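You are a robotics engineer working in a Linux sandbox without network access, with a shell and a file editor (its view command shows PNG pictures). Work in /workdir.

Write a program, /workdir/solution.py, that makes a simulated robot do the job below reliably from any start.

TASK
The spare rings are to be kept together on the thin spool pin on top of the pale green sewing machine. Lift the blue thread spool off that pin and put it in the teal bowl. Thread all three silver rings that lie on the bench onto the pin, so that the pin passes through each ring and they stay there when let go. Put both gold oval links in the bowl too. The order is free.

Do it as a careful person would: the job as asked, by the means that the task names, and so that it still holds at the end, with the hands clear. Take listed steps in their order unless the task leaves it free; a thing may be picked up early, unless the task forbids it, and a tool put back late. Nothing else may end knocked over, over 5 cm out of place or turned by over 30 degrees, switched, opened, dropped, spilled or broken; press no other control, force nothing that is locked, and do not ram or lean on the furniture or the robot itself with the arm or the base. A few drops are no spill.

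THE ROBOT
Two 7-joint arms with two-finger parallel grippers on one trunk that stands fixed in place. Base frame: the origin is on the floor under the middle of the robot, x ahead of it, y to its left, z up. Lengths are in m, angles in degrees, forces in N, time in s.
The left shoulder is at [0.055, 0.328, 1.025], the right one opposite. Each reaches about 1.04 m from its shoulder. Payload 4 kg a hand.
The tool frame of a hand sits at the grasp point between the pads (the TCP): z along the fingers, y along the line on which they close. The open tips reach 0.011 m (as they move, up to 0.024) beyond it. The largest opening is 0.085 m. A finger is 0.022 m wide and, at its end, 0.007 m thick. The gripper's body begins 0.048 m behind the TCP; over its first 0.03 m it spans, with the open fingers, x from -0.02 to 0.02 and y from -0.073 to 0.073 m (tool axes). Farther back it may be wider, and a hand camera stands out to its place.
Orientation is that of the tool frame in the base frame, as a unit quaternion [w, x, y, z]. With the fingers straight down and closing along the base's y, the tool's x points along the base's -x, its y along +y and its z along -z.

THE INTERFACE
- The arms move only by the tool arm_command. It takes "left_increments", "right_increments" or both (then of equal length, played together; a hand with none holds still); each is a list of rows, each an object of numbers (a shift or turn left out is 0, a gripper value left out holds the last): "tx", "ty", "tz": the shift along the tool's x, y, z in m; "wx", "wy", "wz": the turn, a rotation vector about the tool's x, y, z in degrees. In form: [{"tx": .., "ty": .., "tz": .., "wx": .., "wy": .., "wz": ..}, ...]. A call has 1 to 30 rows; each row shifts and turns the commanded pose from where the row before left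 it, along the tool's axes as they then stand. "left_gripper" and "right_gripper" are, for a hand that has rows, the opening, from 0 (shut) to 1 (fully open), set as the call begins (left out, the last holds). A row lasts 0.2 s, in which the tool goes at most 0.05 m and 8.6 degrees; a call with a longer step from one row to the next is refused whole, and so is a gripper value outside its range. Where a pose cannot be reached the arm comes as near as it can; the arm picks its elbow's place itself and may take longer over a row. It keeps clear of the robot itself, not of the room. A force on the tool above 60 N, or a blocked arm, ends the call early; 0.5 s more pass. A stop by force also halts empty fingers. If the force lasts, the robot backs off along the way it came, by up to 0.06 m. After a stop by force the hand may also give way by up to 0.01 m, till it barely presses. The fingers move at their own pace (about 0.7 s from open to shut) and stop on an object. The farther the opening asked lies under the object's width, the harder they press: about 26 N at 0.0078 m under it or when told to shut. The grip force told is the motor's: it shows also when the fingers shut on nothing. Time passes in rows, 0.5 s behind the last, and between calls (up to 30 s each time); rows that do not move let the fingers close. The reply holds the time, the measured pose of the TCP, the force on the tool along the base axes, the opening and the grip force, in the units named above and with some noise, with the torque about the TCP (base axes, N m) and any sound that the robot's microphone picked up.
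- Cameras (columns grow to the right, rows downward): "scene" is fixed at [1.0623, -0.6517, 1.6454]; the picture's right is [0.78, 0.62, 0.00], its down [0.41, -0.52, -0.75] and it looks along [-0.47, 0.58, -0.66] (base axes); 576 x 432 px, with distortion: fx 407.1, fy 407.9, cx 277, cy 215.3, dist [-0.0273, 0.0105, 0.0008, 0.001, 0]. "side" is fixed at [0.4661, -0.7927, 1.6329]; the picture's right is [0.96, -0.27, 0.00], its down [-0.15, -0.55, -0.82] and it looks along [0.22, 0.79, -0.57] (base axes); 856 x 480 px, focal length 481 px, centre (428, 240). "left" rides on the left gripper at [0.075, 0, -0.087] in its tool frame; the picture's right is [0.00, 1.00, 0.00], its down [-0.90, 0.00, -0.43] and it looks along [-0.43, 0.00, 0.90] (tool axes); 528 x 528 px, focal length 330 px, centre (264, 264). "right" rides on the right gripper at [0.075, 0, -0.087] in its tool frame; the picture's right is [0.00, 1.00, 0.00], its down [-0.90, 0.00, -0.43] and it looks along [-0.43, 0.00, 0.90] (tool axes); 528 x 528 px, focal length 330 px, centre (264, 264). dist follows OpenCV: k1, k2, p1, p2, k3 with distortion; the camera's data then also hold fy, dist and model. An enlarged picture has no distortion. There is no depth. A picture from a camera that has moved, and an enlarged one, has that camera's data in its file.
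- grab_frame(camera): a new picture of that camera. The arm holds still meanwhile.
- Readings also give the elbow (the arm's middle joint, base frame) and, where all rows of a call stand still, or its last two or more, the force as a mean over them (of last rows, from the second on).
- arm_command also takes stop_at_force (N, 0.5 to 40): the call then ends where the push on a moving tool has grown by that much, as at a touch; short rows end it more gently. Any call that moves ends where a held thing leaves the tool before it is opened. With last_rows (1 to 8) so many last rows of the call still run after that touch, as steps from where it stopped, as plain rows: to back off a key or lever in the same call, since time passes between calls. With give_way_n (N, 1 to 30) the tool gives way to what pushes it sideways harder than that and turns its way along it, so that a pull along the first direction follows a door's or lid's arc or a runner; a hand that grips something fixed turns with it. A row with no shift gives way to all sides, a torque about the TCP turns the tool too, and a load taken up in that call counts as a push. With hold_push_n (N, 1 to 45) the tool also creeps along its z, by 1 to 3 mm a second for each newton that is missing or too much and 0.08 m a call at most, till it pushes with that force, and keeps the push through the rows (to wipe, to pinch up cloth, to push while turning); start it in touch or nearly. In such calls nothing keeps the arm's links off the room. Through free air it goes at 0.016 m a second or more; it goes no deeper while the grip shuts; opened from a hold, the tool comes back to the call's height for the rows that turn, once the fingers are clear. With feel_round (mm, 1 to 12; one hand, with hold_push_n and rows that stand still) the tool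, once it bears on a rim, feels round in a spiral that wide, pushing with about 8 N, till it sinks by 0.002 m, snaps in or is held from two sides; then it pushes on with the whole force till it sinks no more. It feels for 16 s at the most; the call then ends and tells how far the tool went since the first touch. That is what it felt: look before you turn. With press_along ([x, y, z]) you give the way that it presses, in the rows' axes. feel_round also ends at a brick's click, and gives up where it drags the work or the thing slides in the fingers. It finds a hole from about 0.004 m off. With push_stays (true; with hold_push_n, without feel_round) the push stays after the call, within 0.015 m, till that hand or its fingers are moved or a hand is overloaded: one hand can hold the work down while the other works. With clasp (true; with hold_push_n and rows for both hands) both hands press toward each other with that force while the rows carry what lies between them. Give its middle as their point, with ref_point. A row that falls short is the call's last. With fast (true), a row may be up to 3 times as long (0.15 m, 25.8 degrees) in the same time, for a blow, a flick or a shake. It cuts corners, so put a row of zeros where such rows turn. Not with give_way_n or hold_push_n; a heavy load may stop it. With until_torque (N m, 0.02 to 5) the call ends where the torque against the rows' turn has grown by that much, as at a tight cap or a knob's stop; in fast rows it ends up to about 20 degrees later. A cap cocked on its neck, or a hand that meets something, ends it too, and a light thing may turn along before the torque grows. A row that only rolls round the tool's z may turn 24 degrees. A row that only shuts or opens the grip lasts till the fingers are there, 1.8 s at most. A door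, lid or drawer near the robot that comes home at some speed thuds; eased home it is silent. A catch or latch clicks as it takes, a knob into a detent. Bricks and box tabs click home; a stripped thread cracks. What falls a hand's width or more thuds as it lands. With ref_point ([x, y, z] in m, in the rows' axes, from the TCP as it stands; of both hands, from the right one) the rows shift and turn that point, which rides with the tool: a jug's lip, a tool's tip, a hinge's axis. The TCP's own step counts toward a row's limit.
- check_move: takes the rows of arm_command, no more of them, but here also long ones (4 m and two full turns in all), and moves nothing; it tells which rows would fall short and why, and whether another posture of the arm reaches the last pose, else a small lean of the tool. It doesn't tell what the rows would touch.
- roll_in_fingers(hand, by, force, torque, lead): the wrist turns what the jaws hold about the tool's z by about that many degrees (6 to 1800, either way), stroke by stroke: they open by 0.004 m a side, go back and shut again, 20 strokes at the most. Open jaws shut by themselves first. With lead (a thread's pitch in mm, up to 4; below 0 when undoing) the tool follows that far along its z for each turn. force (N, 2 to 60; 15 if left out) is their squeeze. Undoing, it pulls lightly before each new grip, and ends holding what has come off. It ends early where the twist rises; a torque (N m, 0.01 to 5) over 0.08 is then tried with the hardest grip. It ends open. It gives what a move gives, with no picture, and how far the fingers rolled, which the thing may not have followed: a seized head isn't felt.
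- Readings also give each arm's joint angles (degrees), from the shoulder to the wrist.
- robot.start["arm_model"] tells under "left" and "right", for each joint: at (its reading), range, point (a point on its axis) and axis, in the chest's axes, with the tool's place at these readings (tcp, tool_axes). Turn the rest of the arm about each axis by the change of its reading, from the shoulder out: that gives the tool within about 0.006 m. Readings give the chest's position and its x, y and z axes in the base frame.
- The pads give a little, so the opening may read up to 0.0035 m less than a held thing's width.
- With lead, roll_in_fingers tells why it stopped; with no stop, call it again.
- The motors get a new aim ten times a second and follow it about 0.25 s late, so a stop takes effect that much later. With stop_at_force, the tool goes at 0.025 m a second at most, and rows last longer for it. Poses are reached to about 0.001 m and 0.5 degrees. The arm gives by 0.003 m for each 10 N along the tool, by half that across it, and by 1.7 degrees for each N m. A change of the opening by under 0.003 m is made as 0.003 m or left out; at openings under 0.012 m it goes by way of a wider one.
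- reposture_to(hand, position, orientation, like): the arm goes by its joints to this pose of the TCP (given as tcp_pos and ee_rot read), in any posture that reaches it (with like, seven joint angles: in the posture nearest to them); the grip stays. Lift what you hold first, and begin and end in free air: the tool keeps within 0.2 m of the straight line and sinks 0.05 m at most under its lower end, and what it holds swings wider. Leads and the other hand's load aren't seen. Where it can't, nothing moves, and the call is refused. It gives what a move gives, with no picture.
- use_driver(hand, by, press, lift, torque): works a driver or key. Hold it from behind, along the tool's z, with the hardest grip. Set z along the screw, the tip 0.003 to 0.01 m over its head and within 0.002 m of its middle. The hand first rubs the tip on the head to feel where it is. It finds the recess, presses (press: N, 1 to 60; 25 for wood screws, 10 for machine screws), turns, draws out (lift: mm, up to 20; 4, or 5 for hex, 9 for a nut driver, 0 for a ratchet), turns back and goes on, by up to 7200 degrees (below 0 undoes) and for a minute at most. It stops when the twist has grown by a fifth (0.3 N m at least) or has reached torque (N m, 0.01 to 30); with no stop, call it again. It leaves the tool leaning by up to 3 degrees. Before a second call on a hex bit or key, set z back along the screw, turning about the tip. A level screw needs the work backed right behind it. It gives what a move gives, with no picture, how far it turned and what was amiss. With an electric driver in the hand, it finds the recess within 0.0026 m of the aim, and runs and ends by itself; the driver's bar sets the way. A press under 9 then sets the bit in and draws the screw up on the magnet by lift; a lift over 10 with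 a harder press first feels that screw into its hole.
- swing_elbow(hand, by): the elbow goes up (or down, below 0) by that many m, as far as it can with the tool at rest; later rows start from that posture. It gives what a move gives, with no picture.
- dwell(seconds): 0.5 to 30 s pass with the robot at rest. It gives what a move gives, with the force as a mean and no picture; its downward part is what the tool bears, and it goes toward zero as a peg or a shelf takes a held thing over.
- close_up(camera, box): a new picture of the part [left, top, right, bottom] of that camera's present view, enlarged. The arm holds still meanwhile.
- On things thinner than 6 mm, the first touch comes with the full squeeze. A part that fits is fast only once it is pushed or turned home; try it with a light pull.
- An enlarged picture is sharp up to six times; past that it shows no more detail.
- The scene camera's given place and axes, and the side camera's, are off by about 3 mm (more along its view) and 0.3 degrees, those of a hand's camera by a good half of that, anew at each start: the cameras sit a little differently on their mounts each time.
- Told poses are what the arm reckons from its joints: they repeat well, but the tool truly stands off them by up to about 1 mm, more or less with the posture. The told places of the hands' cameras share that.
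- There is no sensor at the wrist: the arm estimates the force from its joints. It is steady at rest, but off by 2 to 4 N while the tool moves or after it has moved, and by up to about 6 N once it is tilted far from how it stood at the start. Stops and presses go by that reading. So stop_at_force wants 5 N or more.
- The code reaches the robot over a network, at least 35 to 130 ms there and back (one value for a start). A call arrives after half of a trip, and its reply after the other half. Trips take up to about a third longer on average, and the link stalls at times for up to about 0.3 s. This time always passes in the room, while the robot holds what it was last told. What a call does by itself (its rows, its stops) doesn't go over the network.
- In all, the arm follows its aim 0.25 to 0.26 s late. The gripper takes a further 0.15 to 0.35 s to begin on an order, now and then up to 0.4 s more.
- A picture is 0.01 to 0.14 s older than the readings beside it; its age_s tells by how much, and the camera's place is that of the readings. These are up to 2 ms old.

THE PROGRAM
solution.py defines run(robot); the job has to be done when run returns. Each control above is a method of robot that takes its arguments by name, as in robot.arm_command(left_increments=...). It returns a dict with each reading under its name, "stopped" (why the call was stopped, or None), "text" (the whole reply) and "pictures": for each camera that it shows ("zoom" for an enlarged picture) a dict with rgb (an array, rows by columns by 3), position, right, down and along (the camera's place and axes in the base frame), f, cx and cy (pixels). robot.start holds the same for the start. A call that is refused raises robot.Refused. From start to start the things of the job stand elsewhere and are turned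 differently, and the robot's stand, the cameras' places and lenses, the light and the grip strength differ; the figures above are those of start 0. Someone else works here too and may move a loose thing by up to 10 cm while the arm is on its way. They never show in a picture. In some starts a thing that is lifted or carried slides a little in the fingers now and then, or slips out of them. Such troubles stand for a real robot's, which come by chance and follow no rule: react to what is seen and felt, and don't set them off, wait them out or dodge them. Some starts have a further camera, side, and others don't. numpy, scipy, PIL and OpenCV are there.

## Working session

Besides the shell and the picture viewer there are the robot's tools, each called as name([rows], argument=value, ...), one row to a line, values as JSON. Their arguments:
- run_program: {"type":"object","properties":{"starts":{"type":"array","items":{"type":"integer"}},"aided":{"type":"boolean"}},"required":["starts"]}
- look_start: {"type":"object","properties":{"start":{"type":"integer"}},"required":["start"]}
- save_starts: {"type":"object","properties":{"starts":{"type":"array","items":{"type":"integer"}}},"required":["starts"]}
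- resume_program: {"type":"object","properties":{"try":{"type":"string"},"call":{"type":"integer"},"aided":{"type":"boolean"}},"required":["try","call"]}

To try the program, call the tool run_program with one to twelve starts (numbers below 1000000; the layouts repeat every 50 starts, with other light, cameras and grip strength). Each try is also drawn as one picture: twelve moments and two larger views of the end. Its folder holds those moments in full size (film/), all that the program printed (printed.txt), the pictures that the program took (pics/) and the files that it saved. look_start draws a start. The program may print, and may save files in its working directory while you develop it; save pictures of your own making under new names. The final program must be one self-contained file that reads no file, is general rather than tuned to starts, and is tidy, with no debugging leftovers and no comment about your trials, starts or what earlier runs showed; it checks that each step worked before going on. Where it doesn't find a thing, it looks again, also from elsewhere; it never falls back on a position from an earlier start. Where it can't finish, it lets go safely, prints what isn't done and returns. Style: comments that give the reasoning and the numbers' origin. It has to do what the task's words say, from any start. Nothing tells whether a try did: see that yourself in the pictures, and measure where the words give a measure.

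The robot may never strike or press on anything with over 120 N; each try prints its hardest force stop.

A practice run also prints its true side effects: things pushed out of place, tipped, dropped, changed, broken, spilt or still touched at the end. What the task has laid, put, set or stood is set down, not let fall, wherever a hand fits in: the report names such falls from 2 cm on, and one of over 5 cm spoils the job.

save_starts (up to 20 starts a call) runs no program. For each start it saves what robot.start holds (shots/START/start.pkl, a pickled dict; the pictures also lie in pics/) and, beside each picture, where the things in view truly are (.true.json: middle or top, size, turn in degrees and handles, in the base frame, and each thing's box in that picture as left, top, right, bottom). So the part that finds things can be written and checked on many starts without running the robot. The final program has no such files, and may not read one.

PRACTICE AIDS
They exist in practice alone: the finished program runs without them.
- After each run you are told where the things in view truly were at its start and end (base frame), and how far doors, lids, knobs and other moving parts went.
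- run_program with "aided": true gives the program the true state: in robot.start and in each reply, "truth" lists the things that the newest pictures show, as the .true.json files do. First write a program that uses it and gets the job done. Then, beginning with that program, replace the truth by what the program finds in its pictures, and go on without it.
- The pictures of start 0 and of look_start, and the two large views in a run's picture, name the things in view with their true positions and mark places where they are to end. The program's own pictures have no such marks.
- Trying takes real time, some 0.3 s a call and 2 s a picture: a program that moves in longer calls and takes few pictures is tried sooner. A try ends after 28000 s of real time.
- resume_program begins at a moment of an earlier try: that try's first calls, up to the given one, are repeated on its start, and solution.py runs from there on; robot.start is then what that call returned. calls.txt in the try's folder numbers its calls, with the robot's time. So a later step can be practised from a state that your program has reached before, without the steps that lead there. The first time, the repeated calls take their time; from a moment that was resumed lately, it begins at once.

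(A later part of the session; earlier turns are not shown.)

```bash
cd /workdir/dev; cat p3_plan.py
```

```text
# ---------------------------------------------------------------------------
# Choosing grasps and releases. Candidates are scored by a cost without unit:
# about 1 for each thing that is a little awkward, infinite for what cannot be.
# ---------------------------------------------------------------------------
SPOOL_LIFT = PIN_TOP_Z - TOP_Z + 0.012
SQUEEZE = 0.010   # asked under a thing's width: the full force, yet emptied jaws do not shut on the pin
LET_GO = 0.010    # the jaws open by this much to release


@dataclass
class Grasp:
    arm: Arm
    pose: np.ndarray    # with the jaws shut on the thing
    width: float        # of the thing between them
    opening: float      # of the jaws on the way there
    cost: float
    drag_to: np.ndarray = None   # where the hand draws the thing, if it is not to be lifted


def look_pose(poses):
    """Where the hand stops for a close look before a grasp: the thing shows just
    above the finger tips, and these are still higher than the bowl's rim."""
    return shifted(backed(poses, 0.07), 0.035 * UP)


def crowding(room):
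    """A cost that grows as the free room falls under 15 mm."""
    return np.where(room < 0.002, np.inf, 4 * np.clip(1 - room / 0.015, 0, 1) ** 2)


def effort(arm, *pose_sets):
    """A cost for the hardest of the poses."""
    strain = np.max([arm.strain(poses) for poses in pose_sets], axis=0)
    return np.where(strain > 0.9, np.inf, strain ** 2)


def dislike(site, thing, azimuth):
    """A cost for coming at a thing once more from a side that did not work."""
    return sum(2 * np.exp(-(wrap(azimuth - tried, 180) / 25) ** 2) for tried in site.tried(thing))


def threading_poses(site, arm, ring, pose):
    """For a ring that is taken in this pose: the poses over the pin and down on the
    stack, and the cost, for the best lean of the hand. The pin is too far away to
    be reached from above, so the hand leans about as it did when it took the ring."""
    centre, bore = to_tool(pose, np.array([ring.centre, pose[:3] + UP]))
    azimuth, tilt = grid(arm.facing(site.pin) + np.arange(-30, 31, 10), np.arange(10, 76, 2))
    slant = np.arccos(np.abs(tool_axes(azimuth, tilt) @ bore)[:, 2].clip(0, 1))
    half = (RING_WIRE + RING_R * np.sin(slant))[:, None]
    over = pose_for(site.pin + UP * (PIN_TOP_Z + 0.005 + half), azimuth, tilt, centre)
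    down = pose_for(site.pin + UP * (TOP_Z + 2 * RING_WIRE * site.done["ring"] + half), azimuth, tilt, centre)
    hand = hand_balls(0.055)
    cost = (effort(arm, over, down) + (np.degrees(slant) / 25) ** 2 + ((azimuth - arm.facing(site.pin)) / 40) ** 2
            + crowding(site.clearance(down, hand[hand[:, 2] < -0.015], pin=False)) / 2)
    best = np.argmin(cost)
    return over[best], down[best], cost[best]


def beside_bowl(site, load, azimuth):
    """Where the hand stops to look at the bowl, so that a load that slips there does not fall in."""
    return pose_for(site.bowl - 0.105 * heading(azimuth) + 0.10 * UP, azimuth, 28, load[:, :3].mean(0))


def bowl_release(site, arm, load, gap):
    """The pose in which the hand lets go of this load in the bowl, and the cost. The
    knuckles are as wide as the bowl, so the more the hand leans, the less deep it gets."""
    tilt, ahead = grid(np.arange(0, 51, 5), (-0.006, 0, 0.006, 0.012))
    height = np.arange(0.060, 0.004, -0.002)
    poses = pose_for(ahead[:, None] * heading(0.0) + height[:, None, None] * UP, 0 * tilt, tilt, load[:, :3].mean(0))

    def room(balls):
        return (bowl_distance(to_base(poses, balls[:, :3]), np.zeros(3)) - balls[:, 3]).min(-1)
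    # 5 mm for the hand, as the bowl is 3 mm out of round and is seen to 2 mm.
    depth = np.cumprod((room(hand_balls(gap)) > 0.005) & (room(load) > 0), axis=0).sum(0) - 1
    lean, azimuth = grid(np.flatnonzero(depth >= 0), arm.facing(site.bowl) + np.arange(-120, 121, 15))
    lean = lean.astype(int)
    reach, _, z, _, tilt = poses[depth[lean], lean].T
    poses = np.column_stack([site.bowl + heading(azimuth) * reach[:, None] + UP * z[:, None], azimuth, tilt])
    beside, hand = beside_bowl(site, load, azimuth), hand_balls(gap)
    room = np.min([site.clearance(poses, hand, floor=BENCH_Z, bowl=False),
                   site.clearance(beside, np.vstack([hand, load]), bowl=False) - 0.01], axis=0)
    cost = (effort(arm, poses, beside) + crowding(room) + site.hazard(beside[:, :3]) / 4
            + ((height[depth[lean]] - BOWL_FLOOR) / 0.02) ** 2 + (tilt / 40) ** 2
            + ((azimuth - arm.facing(site.bowl)) / 90) ** 2)
    best = np.argmin(cost)
    return poses[best], cost[best]


def held_balls(thing, pose):
    balls = thing.balls()
    return np.column_stack([to_tool(pose, balls[:, :3]), balls[:, 3]])


def grasp_pose(site, thing, azimuth, tilt, width):
    """The poses that shut the jaws to this width on a thing."""
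    if thing.kind == "spool":   # a little above its middle, so that the tips clear what it rests on
        return pose_for(thing.centre + 0.005 * UP, azimuth, tilt, (0, 0, 0.010))
    # Upright fingers only catch the upper slope of a thin wire and squeeze it out.
    # Leaning, with the corners of the tips on the surface, they get at its widest part.
    # In the bowl they take it farther ahead, which lets the hand lean 6 degrees more.
    ahead = 0.009 if width and site.in_bowl(thing) else 0.0015
    corner = thing.centre - thing.half_height * UP + ahead * heading(azimuth)
    return pose_for(corner, azimuth, tilt, (-0.011, 0, tip_reach(width)))


def obstacles(site, thing):
    """The other things; but not a rosette on which this one lies."""
    return [other for other in site.things if other is not thing
            and (other.kind != "rosette" or apart(other.centre, thing.centre) > 0.06)]


def approach_room(site, thing, poses, gap):
    """The free room round the hand on its way down to a thing."""
    balls, others, give = hand_balls(gap), obstacles(site, thing) if gap > 0 else (), 0
    if site.in_bowl(thing):   # the tips are to touch its floor, and it gives way to the knuckles
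        balls, give = balls[balls[:, 2] < tip_reach(gap) - 0.015], 0.002
    way = [poses + share * (look_pose(poses) - poses) for share in (0, 0.15, 0.5, 1)]
    return give + np.min([site.clearance(part, balls, floor=thing.floor, avoid=others) for part in way], axis=0)


def grasps_of_lying(site, arm, thing):
    """Grasps on a thing that lies or stands on a surface, the best first."""
    facing = arm.facing(thing.centre)
    # A link is held from 30 degrees of tilt on, the thicker ring also with less. A spool is
    # to end lying in the bowl, where the hand is upright. Past 64 the hand's body touches down.
    least, best = {"link": (32, 44), "ring": (20, 44), "spool": (0, 48 if thing.upright else 15)}[thing.kind]
    spares = (0.016, 0.009)   # the jaws come 8 mm a side wider than the thing, in a tight place 4.5
    if site.in_bowl(thing):
        least, spares = min(least, 12), (0.006,)
    tilts = np.arange(least, 65, 4)
    if thing.upright:   # round from above
        ways = [(thing.width, facing + np.arange(-130, 131, 10), np.zeros(27))]
    else:   # across its length, where it settles in the jaws by itself
        half_turn, skew = grid((0, 180), np.arange(-20, 21, 5))
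        along = bearing(thing.axis) + half_turn + skew
        ways = [(thing.width, along, (skew / 12) ** 2)]
        if thing.kind == "spool":   # or by its flat ends
            ways.append((SPOOL_H, along + 90, 1 + (skew / 8) ** 2))
    grasps = []
    for width, azimuths, costs in ways:
        azimuth, tilt = grid(facing + wrap(azimuths - facing), tilts)
        poses = grasp_pose(site, thing, azimuth, tilt, width)
        cost = (np.repeat(costs, len(tilts)) + effort(arm, poses, look_pose(poses))
                + ((tilt - best) / 15) ** 2 + ((azimuth - facing) / 100) ** 2 + dislike(site, thing, azimuth))
        poses, cost = poses[np.isfinite(cost)], cost[np.isfinite(cost)]
        for extra, spare in enumerate(spares):
            total = cost + extra + crowding(approach_room(site, thing, poses, width + spare))
            grasps += [Grasp(arm, pose, width, width + spare, c) for pose, c in zip(poses, total) if np.isfinite(c)]
    return sorted(grasps, key=lambda grasp: grasp.cost)


def grasps_on_pin(site, arm, thing):
    """The same for what is on the pin, and has to come straight up by the pin's length."""
    facing = arm.facing(thing.centre)
    azimuth, tilt = grid(facing + np.arange(-30, 31, 10), np.arange(20, 81, 2))
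    poses, opening = grasp_pose(site, thing, azimuth, tilt, thing.width), thing.width + 0.024
    hand = hand_balls(opening)
    cost = (effort(arm, poses, shifted(poses, SPOOL_LIFT * UP)) + (tilt / 70) ** 2 + ((azimuth - facing) / 40) ** 2
            + crowding(site.clearance(poses, hand[hand[:, 2] < -0.015], pin=False)) / 2 + dislike(site, thing, azimuth))
    return [Grasp(arm, poses[i], thing.width, opening, cost[i]) for i in np.argsort(cost) if np.isfinite(cost[i])]


def choose_grasp(site, arms, thing):
    """The best grasp of any of the arms, counting what it takes to put the thing away."""
    best = None
    for arm in arms:
        tilts = set()   # the tilt settles how the thing sits in the hand, so each is followed up once
        for grasp in (grasps_on_pin if site.on_pin(thing) else grasps_of_lying)(site, arm, thing):
            if best and grasp.cost >= best.cost:
                break
            if grasp.pose[4] in tilts:
                continue
            tilts.add(grasp.pose[4])
            if thing.kind == "ring":
                grasp.cost += threading_poses(site, arm, thing, grasp.pose)[-1]
            elif not site.in_bowl(thing):
                grasp.cost += bowl_release(site, arm, held_balls(thing, grasp.pose), grasp.width + LET_GO)[-1]
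            if grasp.cost < (best.cost if best else np.inf):
                best = grasp
    return best


def choose_drag(site, arms, thing):
    """For a ring or link that is too hemmed in to be lifted: the shut fingers, which
    need less room, reach into its hole and draw it out into the open."""
    options = []
    for arm in arms:
        azimuth, tilt = grid(arm.facing(thing.centre) + np.arange(-120, 121, 15), (16, 24, 32, 44))
        poses = grasp_pose(site, thing, azimuth, tilt, 0)
        cost = (effort(arm, poses, look_pose(poses)) + crowding(approach_room(site, thing, poses, 0))
                + ((azimuth - arm.facing(thing.centre)) / 100) ** 2 + dislike(site, thing, azimuth))
        if thing.kind == "link":   # the two tips side by side fit best along its length
            cost += np.cos(np.radians(azimuth - bearing(thing.axis))) ** 2
        options.append(Grasp(arm, poses[np.argmin(cost)], 0, 0, cost.min()))
    drag = min(options, key=lambda option: option.cost)
    if site.in_bowl(thing):   # there, to the middle
        drag.drag_to = shifted(drag.pose, (site.bowl - thing.centre) * [1, 1, 0])
        return drag if np.isfinite(drag.cost) else None
    direction, distance = grid(np.arange(0, 360, 15), (0.05, 0.08, 0.11, 0.14))
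    shift = distance[:, None] * heading(direction)
    way = drag.pose + np.linspace(0, 1, 9)[:, None, None] * np.pad(shift, ((0, 0), (0, 2)))
    balls = np.vstack([hand_balls(0), held_balls(thing, drag.pose)])
    room = site.clearance(way, balls, floor=thing.floor, avoid=obstacles(site, thing))
    beyond = thing.centre + shift + 0.025 * heading(direction)   # it is not to go over an edge
    free = ((room.min(0) >= min(room[0, 0], 0.006) - 0.001) & (site.inside_bench(thing.centre + shift) > 0.04)
            & (np.abs(site.floor_under(beyond) - thing.floor) < 0.001))
    # The farther it ends from everything, up to a hand's width, the more ways there are to lift it.
    space = site.clearance(pose_for(thing.centre + shift + 0.03 * UP, 0, 0), np.zeros((1, 4)), floor=thing.floor)
    cost = np.where(free, effort(drag.arm, *way) + distance / 0.1 + np.clip(0.09 - space, 0, 1) / 0.012, np.inf)
    drag.drag_to = way[-1, np.argmin(cost)]
    return drag if np.isfinite(drag.cost + cost.min()) else None


def resting_pose(site, arm):
    """The pose that lays the arm's load on a clear spot of the bench, leaning as for a grasp."""
    spots = site.spots()
    spots = spots[spots[:, 2] < BED_Z]
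    poses = pose_for(spots, arm.facing(spots), 44, arm.load[:, :3].mean(0))
    balls = arm.balls()
    poses = shifted(poses, (BENCH_Z - (to_base(poses[0], balls[:, :3])[:, 2] - balls[:, 3]).min()) * UP)
    room = np.minimum(site.clearance(poses, balls, floor=BENCH_Z, avoid=site.things), site.inside_bench(spots) / 2)
    return poses[np.argmin(effort(arm, poses, look_pose(poses)) + crowding(room / 4) + apart(spots, arm.aim[:3]))]
```

```bash
cd /workdir/dev; cat p6_job.py
```

```text
# ---------------------------------------------------------------------------
# The job
# ---------------------------------------------------------------------------
class Job:
    def __init__(self, robot):
        self.arms = left, right = Arm(robot, "left"), Arm(robot, "right")
        left.partner, right.partner = right, left
        self.scout = Scout(robot, self.arms)
        self.pin_cleared = False

    @property
    def site(self):
        return self.scout.site

    def work(self):
        self.scout.find_site()
        for _ in range(2):   # the second round takes up what the first left, or the inspection found
            for kind in WANTED:
                if kind != "ring" or (self.pin_cleared and not any(map(self.site.on_pin, self.site.things))):
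                    self.clear_away(kind)
            self.inspect()
            if self.site.done == WANTED:
                return

    def clear_away(self, kind):
        """Put away the things of one kind, as far as they can be found and held."""
        site, loss, sought = self.site, None, False
        for _ in range(8 + 4 * WANTED[kind]):
            try:
                self.free_hands()
                if site.bowl is None:
                    self.scout.seek_bowl()
                if self.unaccounted(kind) and not sought:
                    self.search(kind, loss)
                loss, sought = None, True
                things = [thing for thing in site.things if thing.kind == kind and len(site.tried(thing)) < 6]
                if site.done[kind] == WANTED[kind] or not things:
                    return
                self.put_away(min(things, key=lambda thing: (thing.score < SURE, len(site.tried(thing)), -thing.score)))
            except Setback as setback:
                print(f"{kind}: {setback}")
                loss, sought = setback if isinstance(setback, Lost) else loss, False

    def unaccounted(self, kind):
        """Whether some thing of this kind is neither in its place nor clearly seen elsewhere."""
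        seen = sum(thing.kind == kind and thing.score >= SURE for thing in self.site.things)
        return self.site.done[kind] + seen < WANTED[kind]

    def search(self, kind, loss):
        """Look for a missing thing, outwards from the place where it was lost, if there is one.
        In the bowl or on the pin it hides among its like, so these come after their surroundings."""
        scout, site = self.scout, self.site

        def found_on(tour):
            for view in tour:
                scout.take_in(view, FLOORS, {"ring", "link", kind})
                if not self.unaccounted(kind):
                    return True

        if loss is None:
            found_on(scout.tour(scout.before_machine(), 0.4, 8))
        elif kind == "ring" and loss.silent and loss.place[2] > TOP_Z and apart(loss.place, site.pin) < 0.04:
            if not found_on(scout.tour(loss.place, 0.05, 2, depth=0.1)):
                site.done[kind] += 1   # it stayed up there and does not lie beside the pin, so it is round it
        else:
            tour = scout.tour(loss.place, 0.1, 10)
            if not found_on(itertools.islice(tour, 2)) and not self.found_in_bowl(kind, loss.place):
                found_on(tour)

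    def found_in_bowl(self, kind, place):
        """Note a thing that fell into the bowl, so that it is taken up again like any other that fell."""
        site, tips = self.site, np.array([[0, 0, 0.03, 0.004]])
        if apart(place, site.bowl) > BOWL_R + 0.05 or place[2] < BENCH_Z + 0.005:
            return False
        arm, pose, _ = min(((arm, *bowl_release(site, arm, tips, 0.04)) for arm in self.arms), key=lambda way: way[2])
        arm.travel(site, backed(pose, 0.085), gap=0.04)
        view = self.scout.picture(arm)
        self.scout.see_bowl(view)
        for thing in self.scout.in_bowl(view, kind):
            if kind != "link" or site.first_link is None or thing.unlike(site.first_link) > 0.005:
                thing.score = SURE
                site.note(thing)
                return True
        return False

    def put_away(self, thing):
        site = self.site
        grasp = choose_grasp(site, self.arms, thing)
        if thing.kind != "spool" and (grasp is None or (grasp.cost > 4.5 and not site.in_bowl(thing))):
            grasp = choose_drag(site, self.arms, thing) or grasp
        if thing.kind != "ring" and site.in_bowl(thing) and (grasp is None or len(site.tried(thing)) >= 5):
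            print(f"{thing.kind}: it stays in the bowl as it fell, and is not set down by hand")
            site.forget(thing)
            site.done[thing.kind] += 1
            return
        if grasp is None:
            site.tries += 3 * [(thing.centre, 0.0)]   # it gets one more chance when the others are out of the way
            raise Setback("no hand can get at it")
        thing = self.close_in(thing, grasp)
        if grasp.drag_to is not None:
            self.drag(thing, grasp)
            return
        self.lift(thing, grasp)
        if thing.kind == "ring":
            self.onto_pin(grasp.arm, thing, grasp.pose)
        else:
            self.let_go_in_bowl(grasp.arm, thing, grasp.pose if site.in_bowl(thing) else self.over_bowl(grasp.arm))
        site.done[thing.kind] += 1

    def close_in(self, thing, grasp):
        """Bring the fingers down to the thing. It is looked at twice on the way, as someone
        may move it; gives it as last seen."""
        arm = grasp.arm
        arm.travel(self.site, look_pose(grasp.pose), gap=max(grasp.opening, 0.03))   # shut fingers would hide it
        thing = self.correct(thing, grasp)
        if grasp.opening < 0.03:
            arm.set_gap(grasp.opening)
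        # The second look is from as near as the fingers can still move sideways.
        share = 0.45 if thing.kind == "spool" else 0.15
        arm.way_out = [look_pose(grasp.pose)]
        arm.move(grasp.pose + share * (look_pose(grasp.pose) - grasp.pose), step=0.02)
        arm.sync()
        if grasp.drag_to is None:
            thing = self.correct(thing, grasp)
        self.site.tries.append((thing.centre, grasp.pose[3]))
        # The tips are to bear on the surface, with 5 N. In the bowl, which the knuckles may
        # have to nudge aside, it is 15 N. The arm gives by 0.3 mm for each newton.
        push = 15 if self.site.in_bowl(thing) and thing.kind != "spool" and grasp.width else 5
        arm.feel(shifted(grasp.pose, -0.0003 * push * UP), force=push + 7)
        return thing

    def correct(self, thing, grasp):
        """Fit the grasp to what the camera shows now, and give the thing as seen."""
        site, seen = self.site, self.scout.sight(grasp.arm, thing)
        if seen is None:
            site.tries.append((thing.centre, grasp.pose[3]))
            raise Lost("it is not where it was seen", thing.centre)
        turn = 0 if seen.upright else wrap(bearing(seen.axis) - bearing(thing.axis), 180)
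        if apart(seen.centre, thing.centre) > 0.01 or abs(turn) > 15 or seen.upright != thing.upright:
            raise Setback("it lies otherwise than was thought")
        grasp.pose = grasp_pose(site, seen, grasp.pose[3] + turn, grasp.pose[4], grasp.width)
        if not site.on_pin(seen) and approach_room(site, seen, grasp.pose, grasp.opening) < -0.001:
            raise Setback("something is in the hand's way")
        return seen

    def drag(self, thing, drag):
        site, arm = self.site, drag.arm
        site.forget(thing)
        arm.way_out = [look_pose(drag.drag_to)]
        arm.move(shifted(drag.drag_to, -0.0005 * UP), step=0.008)
        arm.move(shifted(drag.drag_to, 0.012 * UP), step=0.012)
        arm.back_out()
        arm.set_gap(0.04)
        thing.centre = thing.centre + (drag.drag_to - drag.pose)[:3]
        if not self.scout.sight(arm, thing):
            raise Lost("it did not follow the fingers", thing.centre)

    def lift(self, thing, grasp):
        site, arm, pose = self.site, grasp.arm, grasp.pose
        gap = arm.set_gap(grasp.width - SQUEEZE)
        site.forget(thing)
        if abs(gap - grasp.width) > 0.004:   # the pads give 3.5 mm at most
            arm.set_gap(grasp.opening)
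            raise Lost(f"the jaws shut to {gap * 1000:.0f} mm and missed it", thing.centre)
        arm.load = held_balls(thing, pose)
        if site.on_pin(thing):
            arm.sync()   # the pin has drawn the hand to its line
            arm.way_out = [shifted(arm.aim, SPOOL_LIFT * UP)]
            arm.move(*arm.way_out, step=0.008)
            self.pin_cleared = True
        else:
            arm.move(backed(pose, 0.02) if site.in_bowl(thing) else shifted(pose, 0.03 * UP), step=0.015)
        arm.way_out = []

    def over_bowl(self, arm):
        """Carry the load to the bowl, see that this is still there, and go in over its rim.
        Gives the pose to let go in."""
        site = self.site
        for _ in range(4):
            bowl = site.bowl
            pose, cost = bowl_release(site, arm, arm.load, arm.gap + LET_GO)
            if not np.isfinite(cost):
                raise Setback("the hand does not get into the bowl")
            arm.travel(site, beside_bowl(site, arm.load, pose[3]))
            if not self.scout.see_bowl(self.scout.picture(arm)):
                self.scout.seek_bowl()
            elif apart(site.bowl, bowl) < 0.012:
                pose, balls = shifted(pose, site.bowl - bowl), arm.balls()
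                sunk = BENCH_Z + BOWL_H - (to_base(pose, balls[:, :3])[:, 2] - balls[:, 3]).min()
                above = backed(pose, (sunk + 0.008) / np.cos(np.radians(pose[4])))
                arm.way_out = [backed(pose, 0.085)]
                arm.move(above, backed(pose, 0.022))
                return pose
        raise Setback("the bowl is not where it was seen")

    def let_go_in_bowl(self, arm, thing, pose):
        site, arm.way_out = self.site, [backed(pose, 0.085)]
        with contextlib.suppress(Lost):   # from this low, it may as well slip out
            if arm.feel(pose) > 0.018:    # more than the links would account for
                raise Setback("the hand meets something before it is down in the bowl")
        arm.set_gap(thing.width + LET_GO)
        arm.back_out()
        view = self.scout.picture(arm)
        inside = self.scout.see_bowl(view) and apart(pose[:3], site.bowl) < 0.04 and self.scout.in_bowl(view, thing.kind)
        if not inside:
            raise Lost("it does not show in the bowl", pose[:3])
        if thing.kind == "link" and site.done["link"] == 0:
            site.first_link = inside[0]

    def onto_pin(self, arm, ring, pose):
        site = self.site
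        over, down, _ = threading_poses(site, arm, ring, pose)
        # It passes just over the pin's tip, so the last stretch is level.
        before, near = (shifted(over, 0.004 * UP - back * heading(over[3])) for back in (0.045, 0.022))
        arm.travel(site, before, near, over)
        arm.way_out = [over, before]
        with contextlib.suppress(Lost):   # from here on, it may as well slide down the pin
            if arm.feel(shifted(down, -0.001 * UP)) > (over - down)[2] - 0.015:
                raise Setback("it does not pass over the pin")
        arm.set_gap(ring.width + 0.014)
        clear = shifted(arm.aim, 0.006 * UP)
        arm.way_out = [clear, shifted(backed(clear, 0.06), 0.03 * UP)]
        arm.back_out()
        top = site.pin + (TOP_Z + 2 * RING_WIRE * site.done["ring"]) * UP
        if not any(map(site.on_pin, find(self.scout.picture(arm), "ring", top, 0.02))):
            raise Lost("it does not show round the pin", top)

    def free_hands(self):
        """Back out of any tight place, lay down what is still held, and unwind the joints."""
        for arm in self.arms:
            arm.back_out()
            if arm.load is not None:
                pose = resting_pose(self.site, arm)
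                try:
                    arm.travel(self.site, shifted(pose, 0.03 * UP))
                except Stuck:   # then straight down, on whatever is there
                    pose = shifted(arm.aim, (pose - arm.aim)[2] * UP)
                arm.feel(shifted(pose, -0.002 * UP))
                place, arm.way_out = arm.load_place(), [look_pose(arm.aim)]
                arm.set_gap(arm.gap + LET_GO)
                raise Lost("it had to be laid down on the way", place)
            if arm.wound():
                arm.park(self.site)

    def inspect(self):
        """Look over the bench and the machine afresh: what lies loose there is not in its place."""
        scout, site = self.scout, self.site
        self.settle(self.free_hands)
        site.things, site.tries = [thing for thing in site.things if thing.kind in ("rosette", "spool")], []
        for view in scout.tour(scout.before_machine(), 0.25, 3):
            scout.take_in(view, FLOORS)
        for kind in WANTED:
            loose = sum(thing.kind == kind and thing.score >= SURE for thing in site.things)
            site.done[kind] = max(0, min(site.done[kind], WANTED[kind] - loose))

    def settle(self, step):
        """Do a step that has to be got through, also if it takes a few attempts."""
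        for _ in range(4):
            try:
                return step()
            except Setback as setback:
                print(setback)

    def leave(self):
        """Take the hands clear, and say how far the job got."""
        if self.site is not None:
            self.settle(self.free_hands)
            for arm in self.arms:
                self.settle(lambda: arm.park(self.site))
        done = dict.fromkeys(WANTED, 0) if self.site is None else self.site.done
        undone = [f"{WANTED[kind] - done[kind]} {kind}(s) not {'on the pin' if kind == 'ring' else 'in the bowl'}"
                  for kind in WANTED if done[kind] < WANTED[kind]]
        print("Not done: " + "; ".join(undone) if undone else "Done: spool and links in the bowl, rings on the pin.")


def run(robot):
    job = Job(robot)
    try:
        job.work()
    except Setback as setback:
        print(setback)
    job.leave()
```

```bash
cd /workdir/dev; cat p4_see.py p5_scout.py
```

```text
# ---------------------------------------------------------------------------
# Seeing. Each thing has a known shape and rests on a known surface, so it is found
# by trying places for it and scoring, up to 1, how well the picture agrees.
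#
# Colours are logarithms, so that shade leaves them alone and a colour cast only
# shifts them: brightness, blue over yellow, and green over red. Measured:
#           wood    ring    link    machine   bowl's rim   thread
#   blue   -0.54   -0.11   -0.84     0.00       0.13        0.55
#   green  -0.21   -0.03   -0.26     0.12       0.28        0.30
# ---------------------------------------------------------------------------
LIGHT, BLUE, GREEN = range(3)
# Half axes of a loop, and how far beside it the background is read.
LOOPS = {"ring": (RING_R, RING_R, 0.007), "link": (LINK_A, LINK_B, 0.0055), "bowl": (BOWL_R, BOWL_R, 0.009),
         "bore": (0.007, 0.007, 0.005), "rosette": (0.040, 0.040, 0.030)}
SEEN = 0.5    # the least score that is worth a closer look
SURE = 0.66   # grain, shadows and the rosettes' ribbons stay under this


class View:
    """A picture with its camera."""

    def __init__(self, picture, on_hand=False):
        self.on_hand = on_hand
        self.origin = np.array(picture["position"], float)
        self.axes = np.column_stack([picture[name] for name in ("right", "down", "along")])
        self.focal = np.array([picture["f"], picture.get("fy", picture["f"])])
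        self.middle = np.array([picture["cx"], picture["cy"]]) - 0.5
        self.radial = picture.get("dist", (0, 0))[:2]   # the other terms stay under a pixel
        logs = np.log(cv2.GaussianBlur(np.asarray(picture["rgb"], np.float32), (0, 0), 0.6) + 10)
        self.colour = np.dstack([logs.mean(2), logs[..., 2] - logs[..., :2].mean(2), logs[..., 1] - logs[..., 0]])

    def carried(self, start, end):
        """Where a hand's camera would look if the hand went from the pose start to end."""
        view = copy.copy(self)
        view.origin = to_base(end, to_tool(start, self.origin[None]))[0]
        view.axes = tool_axes(*end[3:]) @ tool_axes(*start[3:]).T @ self.axes
        return view

    def pixels(self, points):
        local = (points - self.origin) @ self.axes
        flat = local[..., :2] / np.maximum(local[..., 2:], 0.01)
        square = np.minimum((flat ** 2).sum(-1, keepdims=True), 2)
        return flat * (1 + self.radial[0] * square + self.radial[1] * square ** 2) * self.focal + self.middle

    def shows(self, points, margin=0):
        pixels = self.pixels(points)
        # A hand's own fingers fill its picture from 5 degrees under the middle on, but for a strip between them.
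        across, down = np.moveaxis((pixels + [0, margin] - self.middle) / self.focal, -1, 0)
        fingers = (down > 0.09) & ((np.abs(across) > 0.1) | (down > 0.45)) & self.on_hand
        return ((pixels > margin) & (pixels + margin < self.colour.shape[1::-1])).all(-1) & ~fingers

    def point_at(self, pixel, height):
        ray = self.axes @ [*((pixel - self.middle) / self.focal), 1]
        return self.origin + ray * (height - self.origin[2]) / min(ray[2], -0.01)

    def sample(self, points):
        """The colours at a table of points, channel by channel."""
        pixels = self.pixels(points).astype(np.float32)
        colours = cv2.remap(self.colour, pixels, None, cv2.INTER_LINEAR, borderMode=cv2.BORDER_REPLICATE)
        return np.ascontiguousarray(np.moveaxis(colours, -1, 0))


def level_grid(middle, half, pitch):
    """A table of points round middle, out to half along x and y."""
    x, y = (np.arange(-count, count + 1) * pitch for count in np.ceil(np.broadcast_to(half, 2) / pitch))
    return middle + np.stack(np.broadcast_arrays(x[:, None], y, 0), -1)


def peak_weights(scores, depth=0.02):
    """Weights for a mean over the top of a peak, which is steadier than its very best place."""
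    weights = np.maximum(scores - scores.max() + depth, 0)
    return weights / weights.sum()


def eased(contrast, half):
    """From 0 towards 1 as a contrast grows; 0.5 at half."""
    contrast = np.maximum(contrast, 0)
    return contrast / (contrast + half)


def loop_evidence(kind, inner, wire, outer):
    """How far a spot looks like a piece of the loop, from its colour and those on its two sides.
    Each contrast is measured by about half of what a blurred camera leaves of it."""
    if kind == "link":   # gold is yellower than anything that it can lie on
        return eased(np.minimum(inner[BLUE], outer[BLUE]) - wire[BLUE], 0.08)
    if kind == "bore":   # a standing spool's evenly wooden top, round the dark hole of 7 mm
        hole = wire[LIGHT] - inner[LIGHT] - 2 * np.abs(wire - outer).sum(0)
        return eased(hole, 0.2) * (outer[BLUE] < -0.25)
    if kind == "rosette":   # red or blue pleats round a white button
        return np.float32(((wire[BLUE] > 0.3) | (wire[GREEN] < -0.42)) & (np.hypot(*inner[BLUE:]) < 0.3))
    if kind == "bowl":   # teal against the white inside; the outer wall is teal too
        teal = np.minimum(wire[GREEN] - inner[GREEN], wire[GREEN] - outer[GREEN] + 0.15)
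        return eased(teal, 0.06) * (inner[BLUE] > -0.3) * (inner[LIGHT] > 4.3)
    # A ring differs from what lies on both sides of it, and that is one and the same surface.
    ridge = np.tensordot(np.float32([0.15, 1, 4]), (wire - inner) * (wire - outer), 1)
    step = np.hypot(*(inner - outer)[BLUE:])
    tint = np.hypot(*wire[BLUE:]) - np.maximum(np.hypot(*outer[BLUE:]), 0.2)   # and it is greyer than that
    return eased(np.sqrt(np.maximum(ridge, 0)) - 0.5 * step - np.maximum(tint, 0), 0.1)


def loop_scores(view, kind, middle, half, pitch, yaws):
    """The places round middle, and for each yaw the score of a level loop at each of them."""
    a, b, aside = LOOPS[kind]
    places = level_grid(middle, half, pitch)
    patch = view.sample(level_grid(middle, np.add(half, a + aside + 2 * pitch), pitch))
    if kind == "bowl":   # its rim is 3 mm wide and as much out of round
        patch[GREEN] = ndimage.maximum_filter(patch[GREEN], round(0.0045 / pitch))
    margin = (np.array(patch.shape[1:]) - places.shape[:2]) // 2

    def beside(offset):
        x, y = margin + np.round([offset.real / pitch, offset.imag / pitch]).astype(int)
        return patch[:, x:x + places.shape[0], y:y + places.shape[1]]

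    turn = np.radians(np.arange(0, 360, 18))
    wire, normal = a * np.cos(turn) + 1j * b * np.sin(turn), np.exp(1j * np.arctan2(a * np.sin(turn), b * np.cos(turn)))
    return places, np.array([
        sum(loop_evidence(kind, *(beside((point + side * aside * out) * spin) for side in (-1, 0, 1)))
            for point, out in zip(wire, normal)) / len(turn) for spin in np.exp(1j * np.radians(yaws))])


def find_loops(view, kind, middle, half, allowed=lambda points: True, least=SEEN):
    """Rings, links or bowls' rims at the height of middle and within half of it, the best first."""
    yaws = np.arange(0.0, 180, 15) if kind == "link" else np.zeros(1)
    places, scores = loop_scores(view, kind, middle, half, 0.0015, yaws)
    peaks = (scores == ndimage.maximum_filter(scores, (5, 13, 13), mode=("wrap", "nearest", "nearest")))
    peaks = np.argwhere(peaks & (scores > 0.8 * least) & view.shows(places))
    found = []
    for turn, x, y in sorted(peaks, key=lambda peak: -scores[tuple(peak)]):
        rough = Thing(kind, places[x, y], heading(yaws[turn]) if kind == "link" else UP)
        if not allowed(rough.centre) or any(rough.unlike(thing) < 0.012 for thing in found):
            continue
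        fine_yaws = yaws[turn] + (np.arange(-12, 13, 3) if kind == "link" else np.zeros(1))
        near, fine = loop_scores(view, kind, places[x, y], 0.005, 0.0005, fine_yaws)
        weights = peak_weights(fine)
        axis = heading(weights.sum((1, 2)) @ fine_yaws) if kind == "link" else UP
        if fine.max() > least:
            found.append(Thing(kind, np.tensordot(weights.sum(0), near, 2), axis, fine.max()))
    return sorted(found, key=lambda thing: -thing.score)


def spool_scores(view, centres, axis):
    """Scores for a spool with this axis: blue all over the near side of its thread, which
    is 29 mm thick and 37 mm long, not blue just beside that, and wood on its flanges."""
    sight = view.origin - centres
    side = np.cross(axis, sight)
    side /= np.linalg.norm(side, axis=-1, keepdims=True)
    front, end = np.cross(side, axis), np.sign(sight @ axis)[:, None] * axis

    def blueness(radius, angles, lengths):
        angle, length = grid(np.radians(angles), lengths)
        spots = np.column_stack([radius * np.cos(angle), radius * np.sin(angle), length])
        return view.sample(centres[:, None] + spots @ np.stack([front, side, end], 1))[BLUE]

    thread = np.tanh((blueness(0.0145, (-62, -35, 0, 35, 62), (-0.016, -0.008, 0, 0.007, 0.013)) - 0.1) / 0.15)
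    beside = np.tanh((blueness(0.0175, (-90, 90), (-0.016, -0.008, 0, 0.008, 0.016)) - 0.1) / 0.15)
    flanges = np.hstack([blueness(SPOOL_R, (-40, 0, 40), (-0.021, 0.021)),
                         blueness(0.0135, np.arange(0, 360, 45), (SPOOL_H / 2,))])
    wood = np.tanh((-0.15 - flanges) / 0.15)
    return np.minimum(thread.mean(1), (thread.mean(1) - beside.mean(1) + wood.mean(1)) / 3)


def find_spools(view, foot, half, allowed, least):
    """The best place for the spool, standing or lying on the surface on which foot is.
    From straight above, a standing one shows its bore and no blue."""
    bores = find_loops(view, "bore", foot + SPOOL_H * UP, half, allowed, SURE)
    found = [Thing("spool", bore.centre - SPOOL_H / 2 * UP, UP, bore.score) for bore in bores]
    for axis in [UP, *heading(np.arange(0.0, 180, 12))]:
        spool = Thing("spool", foot, axis, 0)
        places = level_grid(foot + spool.half_height * UP, half, 0.003)
        places = places[ndimage.maximum_filter(view.sample(places)[BLUE], 9) > 0.25]
        places = places[view.shows(places) & allowed(places)][:30000]
        if len(places):
            near = level_grid(places[spool_scores(view, places, axis).argmax()], 0.005, 0.0005).reshape(-1, 3)
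            scores = spool_scores(view, near, axis)
            spool.centre, spool.score = peak_weights(scores) @ near, scores.max()
            found.append(spool)
    return sorted((spool for spool in found if spool.score > least), key=lambda spool: -spool.score)[:1]


def find(view, kind, foot, half, allowed=lambda points: True, least=SEEN):
    """Things of a kind that rest at the height of foot, within half of it."""
    if kind == "spool":
        return find_spools(view, foot, half, allowed, least)
    return find_loops(view, kind, foot + Thing(kind, foot, UP).half_height * UP, half, allowed, least)


def find_machine(views, guess=None):
    """The site at which the machine's outline is pale green within and not green round
    about, and its score. A guess is refined; without one, each large green patch is tried."""
    corners = np.array([list(itertools.product(*box.reshape(3, 2))) for box in MACHINE])
    wider = corners + 0.04 * np.sign(corners - corners.mean(1, keepdims=True)) * [1, 1, 0.5]
    # From -1 for wood to 1. What is dark is the cabinet or a finger, and counts for nothing.
    greens = [np.clip((view.colour[..., GREEN] + 0.06) / 0.12, -1, 1.0 * (view.colour[..., LIGHT] > 4.6))
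              for view in views]

    def site_at(place):   # place holds the bed's middle and the yaw, which hardly affect each other
        return Site(place[:2] - MACHINE[0, 2:4].mean() * heading(place[2] + 90)[:2], place[2])

    def score(place):
        site, sums, areas = site_at(place), np.zeros(2), np.full(2, 1000.0)   # a mere sliver is to score low
        for view, green in zip(views, greens):
            zones = np.zeros(green.shape, np.uint8)
            for zone, boxes in enumerate((wider, corners), 1):
                for box in view.pixels(site.base(boxes)):
                    cv2.fillConvexPoly(zones, cv2.convexHull((16 * box).astype(np.int32)), zone, shift=4)
            for zone in (0, 1):
                values = green[zones == zone + 1]
                sums[zone], areas[zone] = sums[zone] + values.sum(), areas[zone] + len(values)
        return np.diff(sums / areas)[0] / 2

    def refined(place):
        for size in (1, 0.3):
            simplex = place + size * np.vstack([np.zeros(3), np.diag([0.02, 0.02, 6])])
            place = optimize.minimize(lambda place: -score(place), place, method="Nelder-Mead", options={
                "initial_simplex": simplex, "maxfev": 80}).x
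        return place

    places = [np.array([*guess.base([0, MACHINE[0, 2:4].mean(), 0])[:2], guess.yaw])] if guess else []
    for view, green in zip(views, greens if guess is None else ()):
        _, _, stats, centres = cv2.connectedComponentsWithStats(np.uint8(cv2.blur(green, (9, 9)) > 0.7))
        for index in 1 + np.argsort(-stats[1:, cv2.CC_STAT_AREA])[:6]:
            point = view.point_at(centres[index], (BED_Z + TOP_Z) / 2)
            if stats[index, cv2.CC_STAT_AREA] > 500 and np.hypot(*point[:2]) < 1.4:   # within reach,
                near = grid((-0.05, 0, 0.05), (-0.05, 0, 0.05), np.arange(-75, 76, 15))   # its front to the robot
                places.append(max(np.column_stack(near) + [*point[:2], bearing(point)], key=score))
    if not places:
        return None, 0
    place = max(map(refined, places), key=score)
    return site_at(place), score(place)


# ---------------------------------------------------------------------------
# Looking about
# ---------------------------------------------------------------------------
class Scout:
    """Takes the hands' cameras where they are needed, and notes in the site what they show."""

    def __init__(self, robot, arms):
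        self.robot, self.arms, self.site = robot, arms, None
        self.mounts = {arm: (View(robot.start["pictures"][arm.hand], on_hand=True), arm.aim) for arm in arms}

    def picture(self, arm):
        return View(self.robot.grab_frame(camera=arm.hand)["pictures"][arm.hand], on_hand=True)

    def find_site(self):
        """Find the machine roughly with the fixed cameras, then from close by, and the things before it."""
        fixed = {name: picture for name, picture in self.robot.start["pictures"].items()
                 if name not in ("left", "right")}
        views = [View(picture) for picture in fixed.values()]
        site, score = find_machine(views)
        for arm in self.arms:
            arm.move(shifted(arm.aim, (arm.parking - arm.aim)[2] * UP))
            arm.take_posture()
        if score < 0.55:   # other green furniture scores up to 0.5, so look again, also from the hands
            views = [View(self.robot.grab_frame(camera=name)["pictures"][name]) for name in fixed]
            for arm, azimuth in itertools.product(self.arms, (-25, 25)):
                arm.move(pose_for(arm.shoulder + 0.55 * heading(azimuth) + 0.22 * UP, azimuth, 42))
                views.append(self.picture(arm))
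                arm.move(arm.parking)
            site, score = find_machine(views)
        if score < 0.4:
            raise Setback("the sewing machine is not to be seen")
        self.site = site
        close = list(self.tour(self.before_machine(), 0.25, 3))
        site, score = find_machine(close, site)
        if score < 0.6:
            site, score = find_machine(views + close)
        if score < 0.5:
            raise Setback("what looked like the sewing machine is not one from close by")
        self.site = site
        for view in close:
            self.take_in(view)
        site.note(Thing("spool", site.pin + (TOP_Z + SPOOL_H / 2) * UP, UP))   # as the task says; seen before the grasp

    def before_machine(self):
        """Over the middle of the open bench between the robot and the machine."""
        return self.site.base([-0.18, 0, PIN_TOP_Z])

    def clearness(self, view, points):
        """From 0 to 1, how well the view shows a small thing at each point. At 0.4 m
        a link's wire is three pixels wide; at 0.75 m, or at a low angle, it blurs away."""
        sight = view.origin - points
        distance = np.linalg.norm(sight, axis=-1)
        plain = (sight[:, 2] > 0.5 * distance) & view.shows(points, margin=30) & ~self.site.hides(view.origin, points)
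        return np.clip((0.75 - distance) / 0.35, 0, 1) * plain

    def outlooks(self, arm):
        """Easy poses in the open from which the arm's camera can look at the bench."""
        site = self.site
        u, v, z, turn, tilt = grid(np.arange(-0.45, 0, 0.1), np.arange(-0.55, 0.5, 0.1), (0.98, 1.08, 1.18),
                                   (-40, 0, 40), (15, 30, 45))
        points = site.base(np.column_stack([u, v, z]))
        poses = pose_for(points, arm.facing(points) + turn, tilt)
        poses = poses[(arm.strain(poses) < 0.5) & ((site.inside_bench(points) > 0.08) | (arm.load is None))]
        return poses[site.clearance(poses, arm.balls(FULL_GAP)) > 0.05]

    def tour(self, place, spread, count, depth=1.0):
        """Up to count pictures, each from where it shows most of what is still unseen round
        place and down to depth under it. A hand that holds something is the one that looks."""
        spots = self.site.spots()
        under = (spots[:, 2] < place[2] + 0.01) & (spots[:, 2] > place[2] - depth)
        interest = under / (1 + (apart(spots, place) / spread) ** 2) ** 2
        arms = [arm for arm in self.arms if arm.load is not None] or self.arms
        outlooks = [(arm, pose) for arm in arms for pose in self.outlooks(arm)]
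        shown = np.array([self.clearness(self.mounts[arm][0].carried(self.mounts[arm][1], pose), spots)
                          for arm, pose in outlooks])
        for _ in range(count if outlooks else 0):
            ways = np.array([np.linalg.norm((pose - arm.aim)[:3]) for arm, pose in outlooks])
            best = np.argmax(shown @ interest / (1 + 0.3 * ways))
            arm, pose = outlooks[best]
            try:
                arm.travel(self.site, pose, gap=FULL_GAP if arm.load is None else None)
            except Stuck:
                pass
            else:
                interest *= 1 - 0.9 * shown[best]
                yield self.picture(arm)
            shown[best] = 0

    def see_bowl(self, view):
        """Note where the view shows the bowl. Says whether it does."""
        middle = view.point_at(view.middle * [1, 0.75], BENCH_Z + BOWL_H)
        rims = find_loops(view, "bowl", middle, min(0.45, 1.3 * np.linalg.norm(middle - view.origin)),
                          lambda point: self.site.inside_bench(point) > 0, 0.55)
        if rims:
            self.site.bowl = rims[0].centre - BOWL_H * UP
        return bool(rims)

    def seek_bowl(self):
        last = self.site.bowl
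        tour = self.tour(self.before_machine(), 0.25, 6) if last is None else self.tour(last, 0.1, 6)
        if not any(self.see_bowl(view) for view in tour):
            raise Setback("the bowl is not to be seen")

    def take_in(self, view, floors=(BENCH_Z,), kinds=("ring", "link")):
        """Note the bowl, and the things of these kinds that lie loose on these surfaces."""
        site = self.site
        self.see_bowl(view)
        spots = site.spots()
        spots = spots[self.clearness(view, spots) > 0]

        def loose(points, kind, floor):
            free = (site.floor_under(points) == floor) & ~site.hides(view.origin, points)
            sight = view.origin - points
            for level in range(site.done["ring"] + 1) if kind == "ring" and floor == TOP_Z else ():
                # Seen at a slant, a ring high on the stack seems to lie beside the pin.
                free &= apart(points + sight / sight[..., 2:] * 2 * RING_WIRE * level, site.pin) > 0.016
            for other in site.things:   # a rosette has a ring in its middle and is blue round that
                if other.kind == "rosette" != kind:
                    free &= apart(points, other.centre) > (0.05 if kind == "spool" else 0.03)
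            return free

        for floor in floors:
            shown = spots[np.abs(spots[:, 2] - floor) < 0.01, :2]
            if len(shown):
                foot, half = np.append((shown.min(0) + shown.max(0)) / 2, floor), np.ptp(shown, axis=0) / 2 + 0.05
                for kind in ("rosette", *kinds) if floor == BENCH_Z else kinds:
                    for thing in find(view, kind, foot, half, lambda points: loose(points, kind, floor))[::-1]:
                        site.note(thing)

    def in_bowl(self, view, kind):
        """The things of a kind that the view shows in the bowl. The spool rests on the links,
        often at a slant, and then agrees less well; but nothing else in there is blue."""
        foot, least = (BOWL_FLOOR + 0.003, 0.25) if kind == "spool" else (BOWL_FLOOR, SEEN)
        return find(view, kind, self.site.bowl + foot * UP, 0.025, least=least)

    def sight(self, arm, thing):
        """The thing as the hand's camera shows it now, or None. It takes the place of what was noted."""
        site, view = self.site, self.picture(arm)
        was_in_bowl = site.in_bowl(thing)
        self.take_in(view)
        site.forget(thing)
        foot = thing.centre - thing.half_height * UP
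        found = self.in_bowl(view, thing.kind) if was_in_bowl else find(view, thing.kind, foot, 0.025)
        seen = min(found, key=thing.unlike, default=None)
        if seen:
            seen.score = max(seen.score, thing.score)
            site.note(seen)
            if seen.kind == "spool" and site.on_pin(seen):   # its bore tells best where the pin is
                site.pin = seen.centre * [1, 1, 0]
        return seen
```

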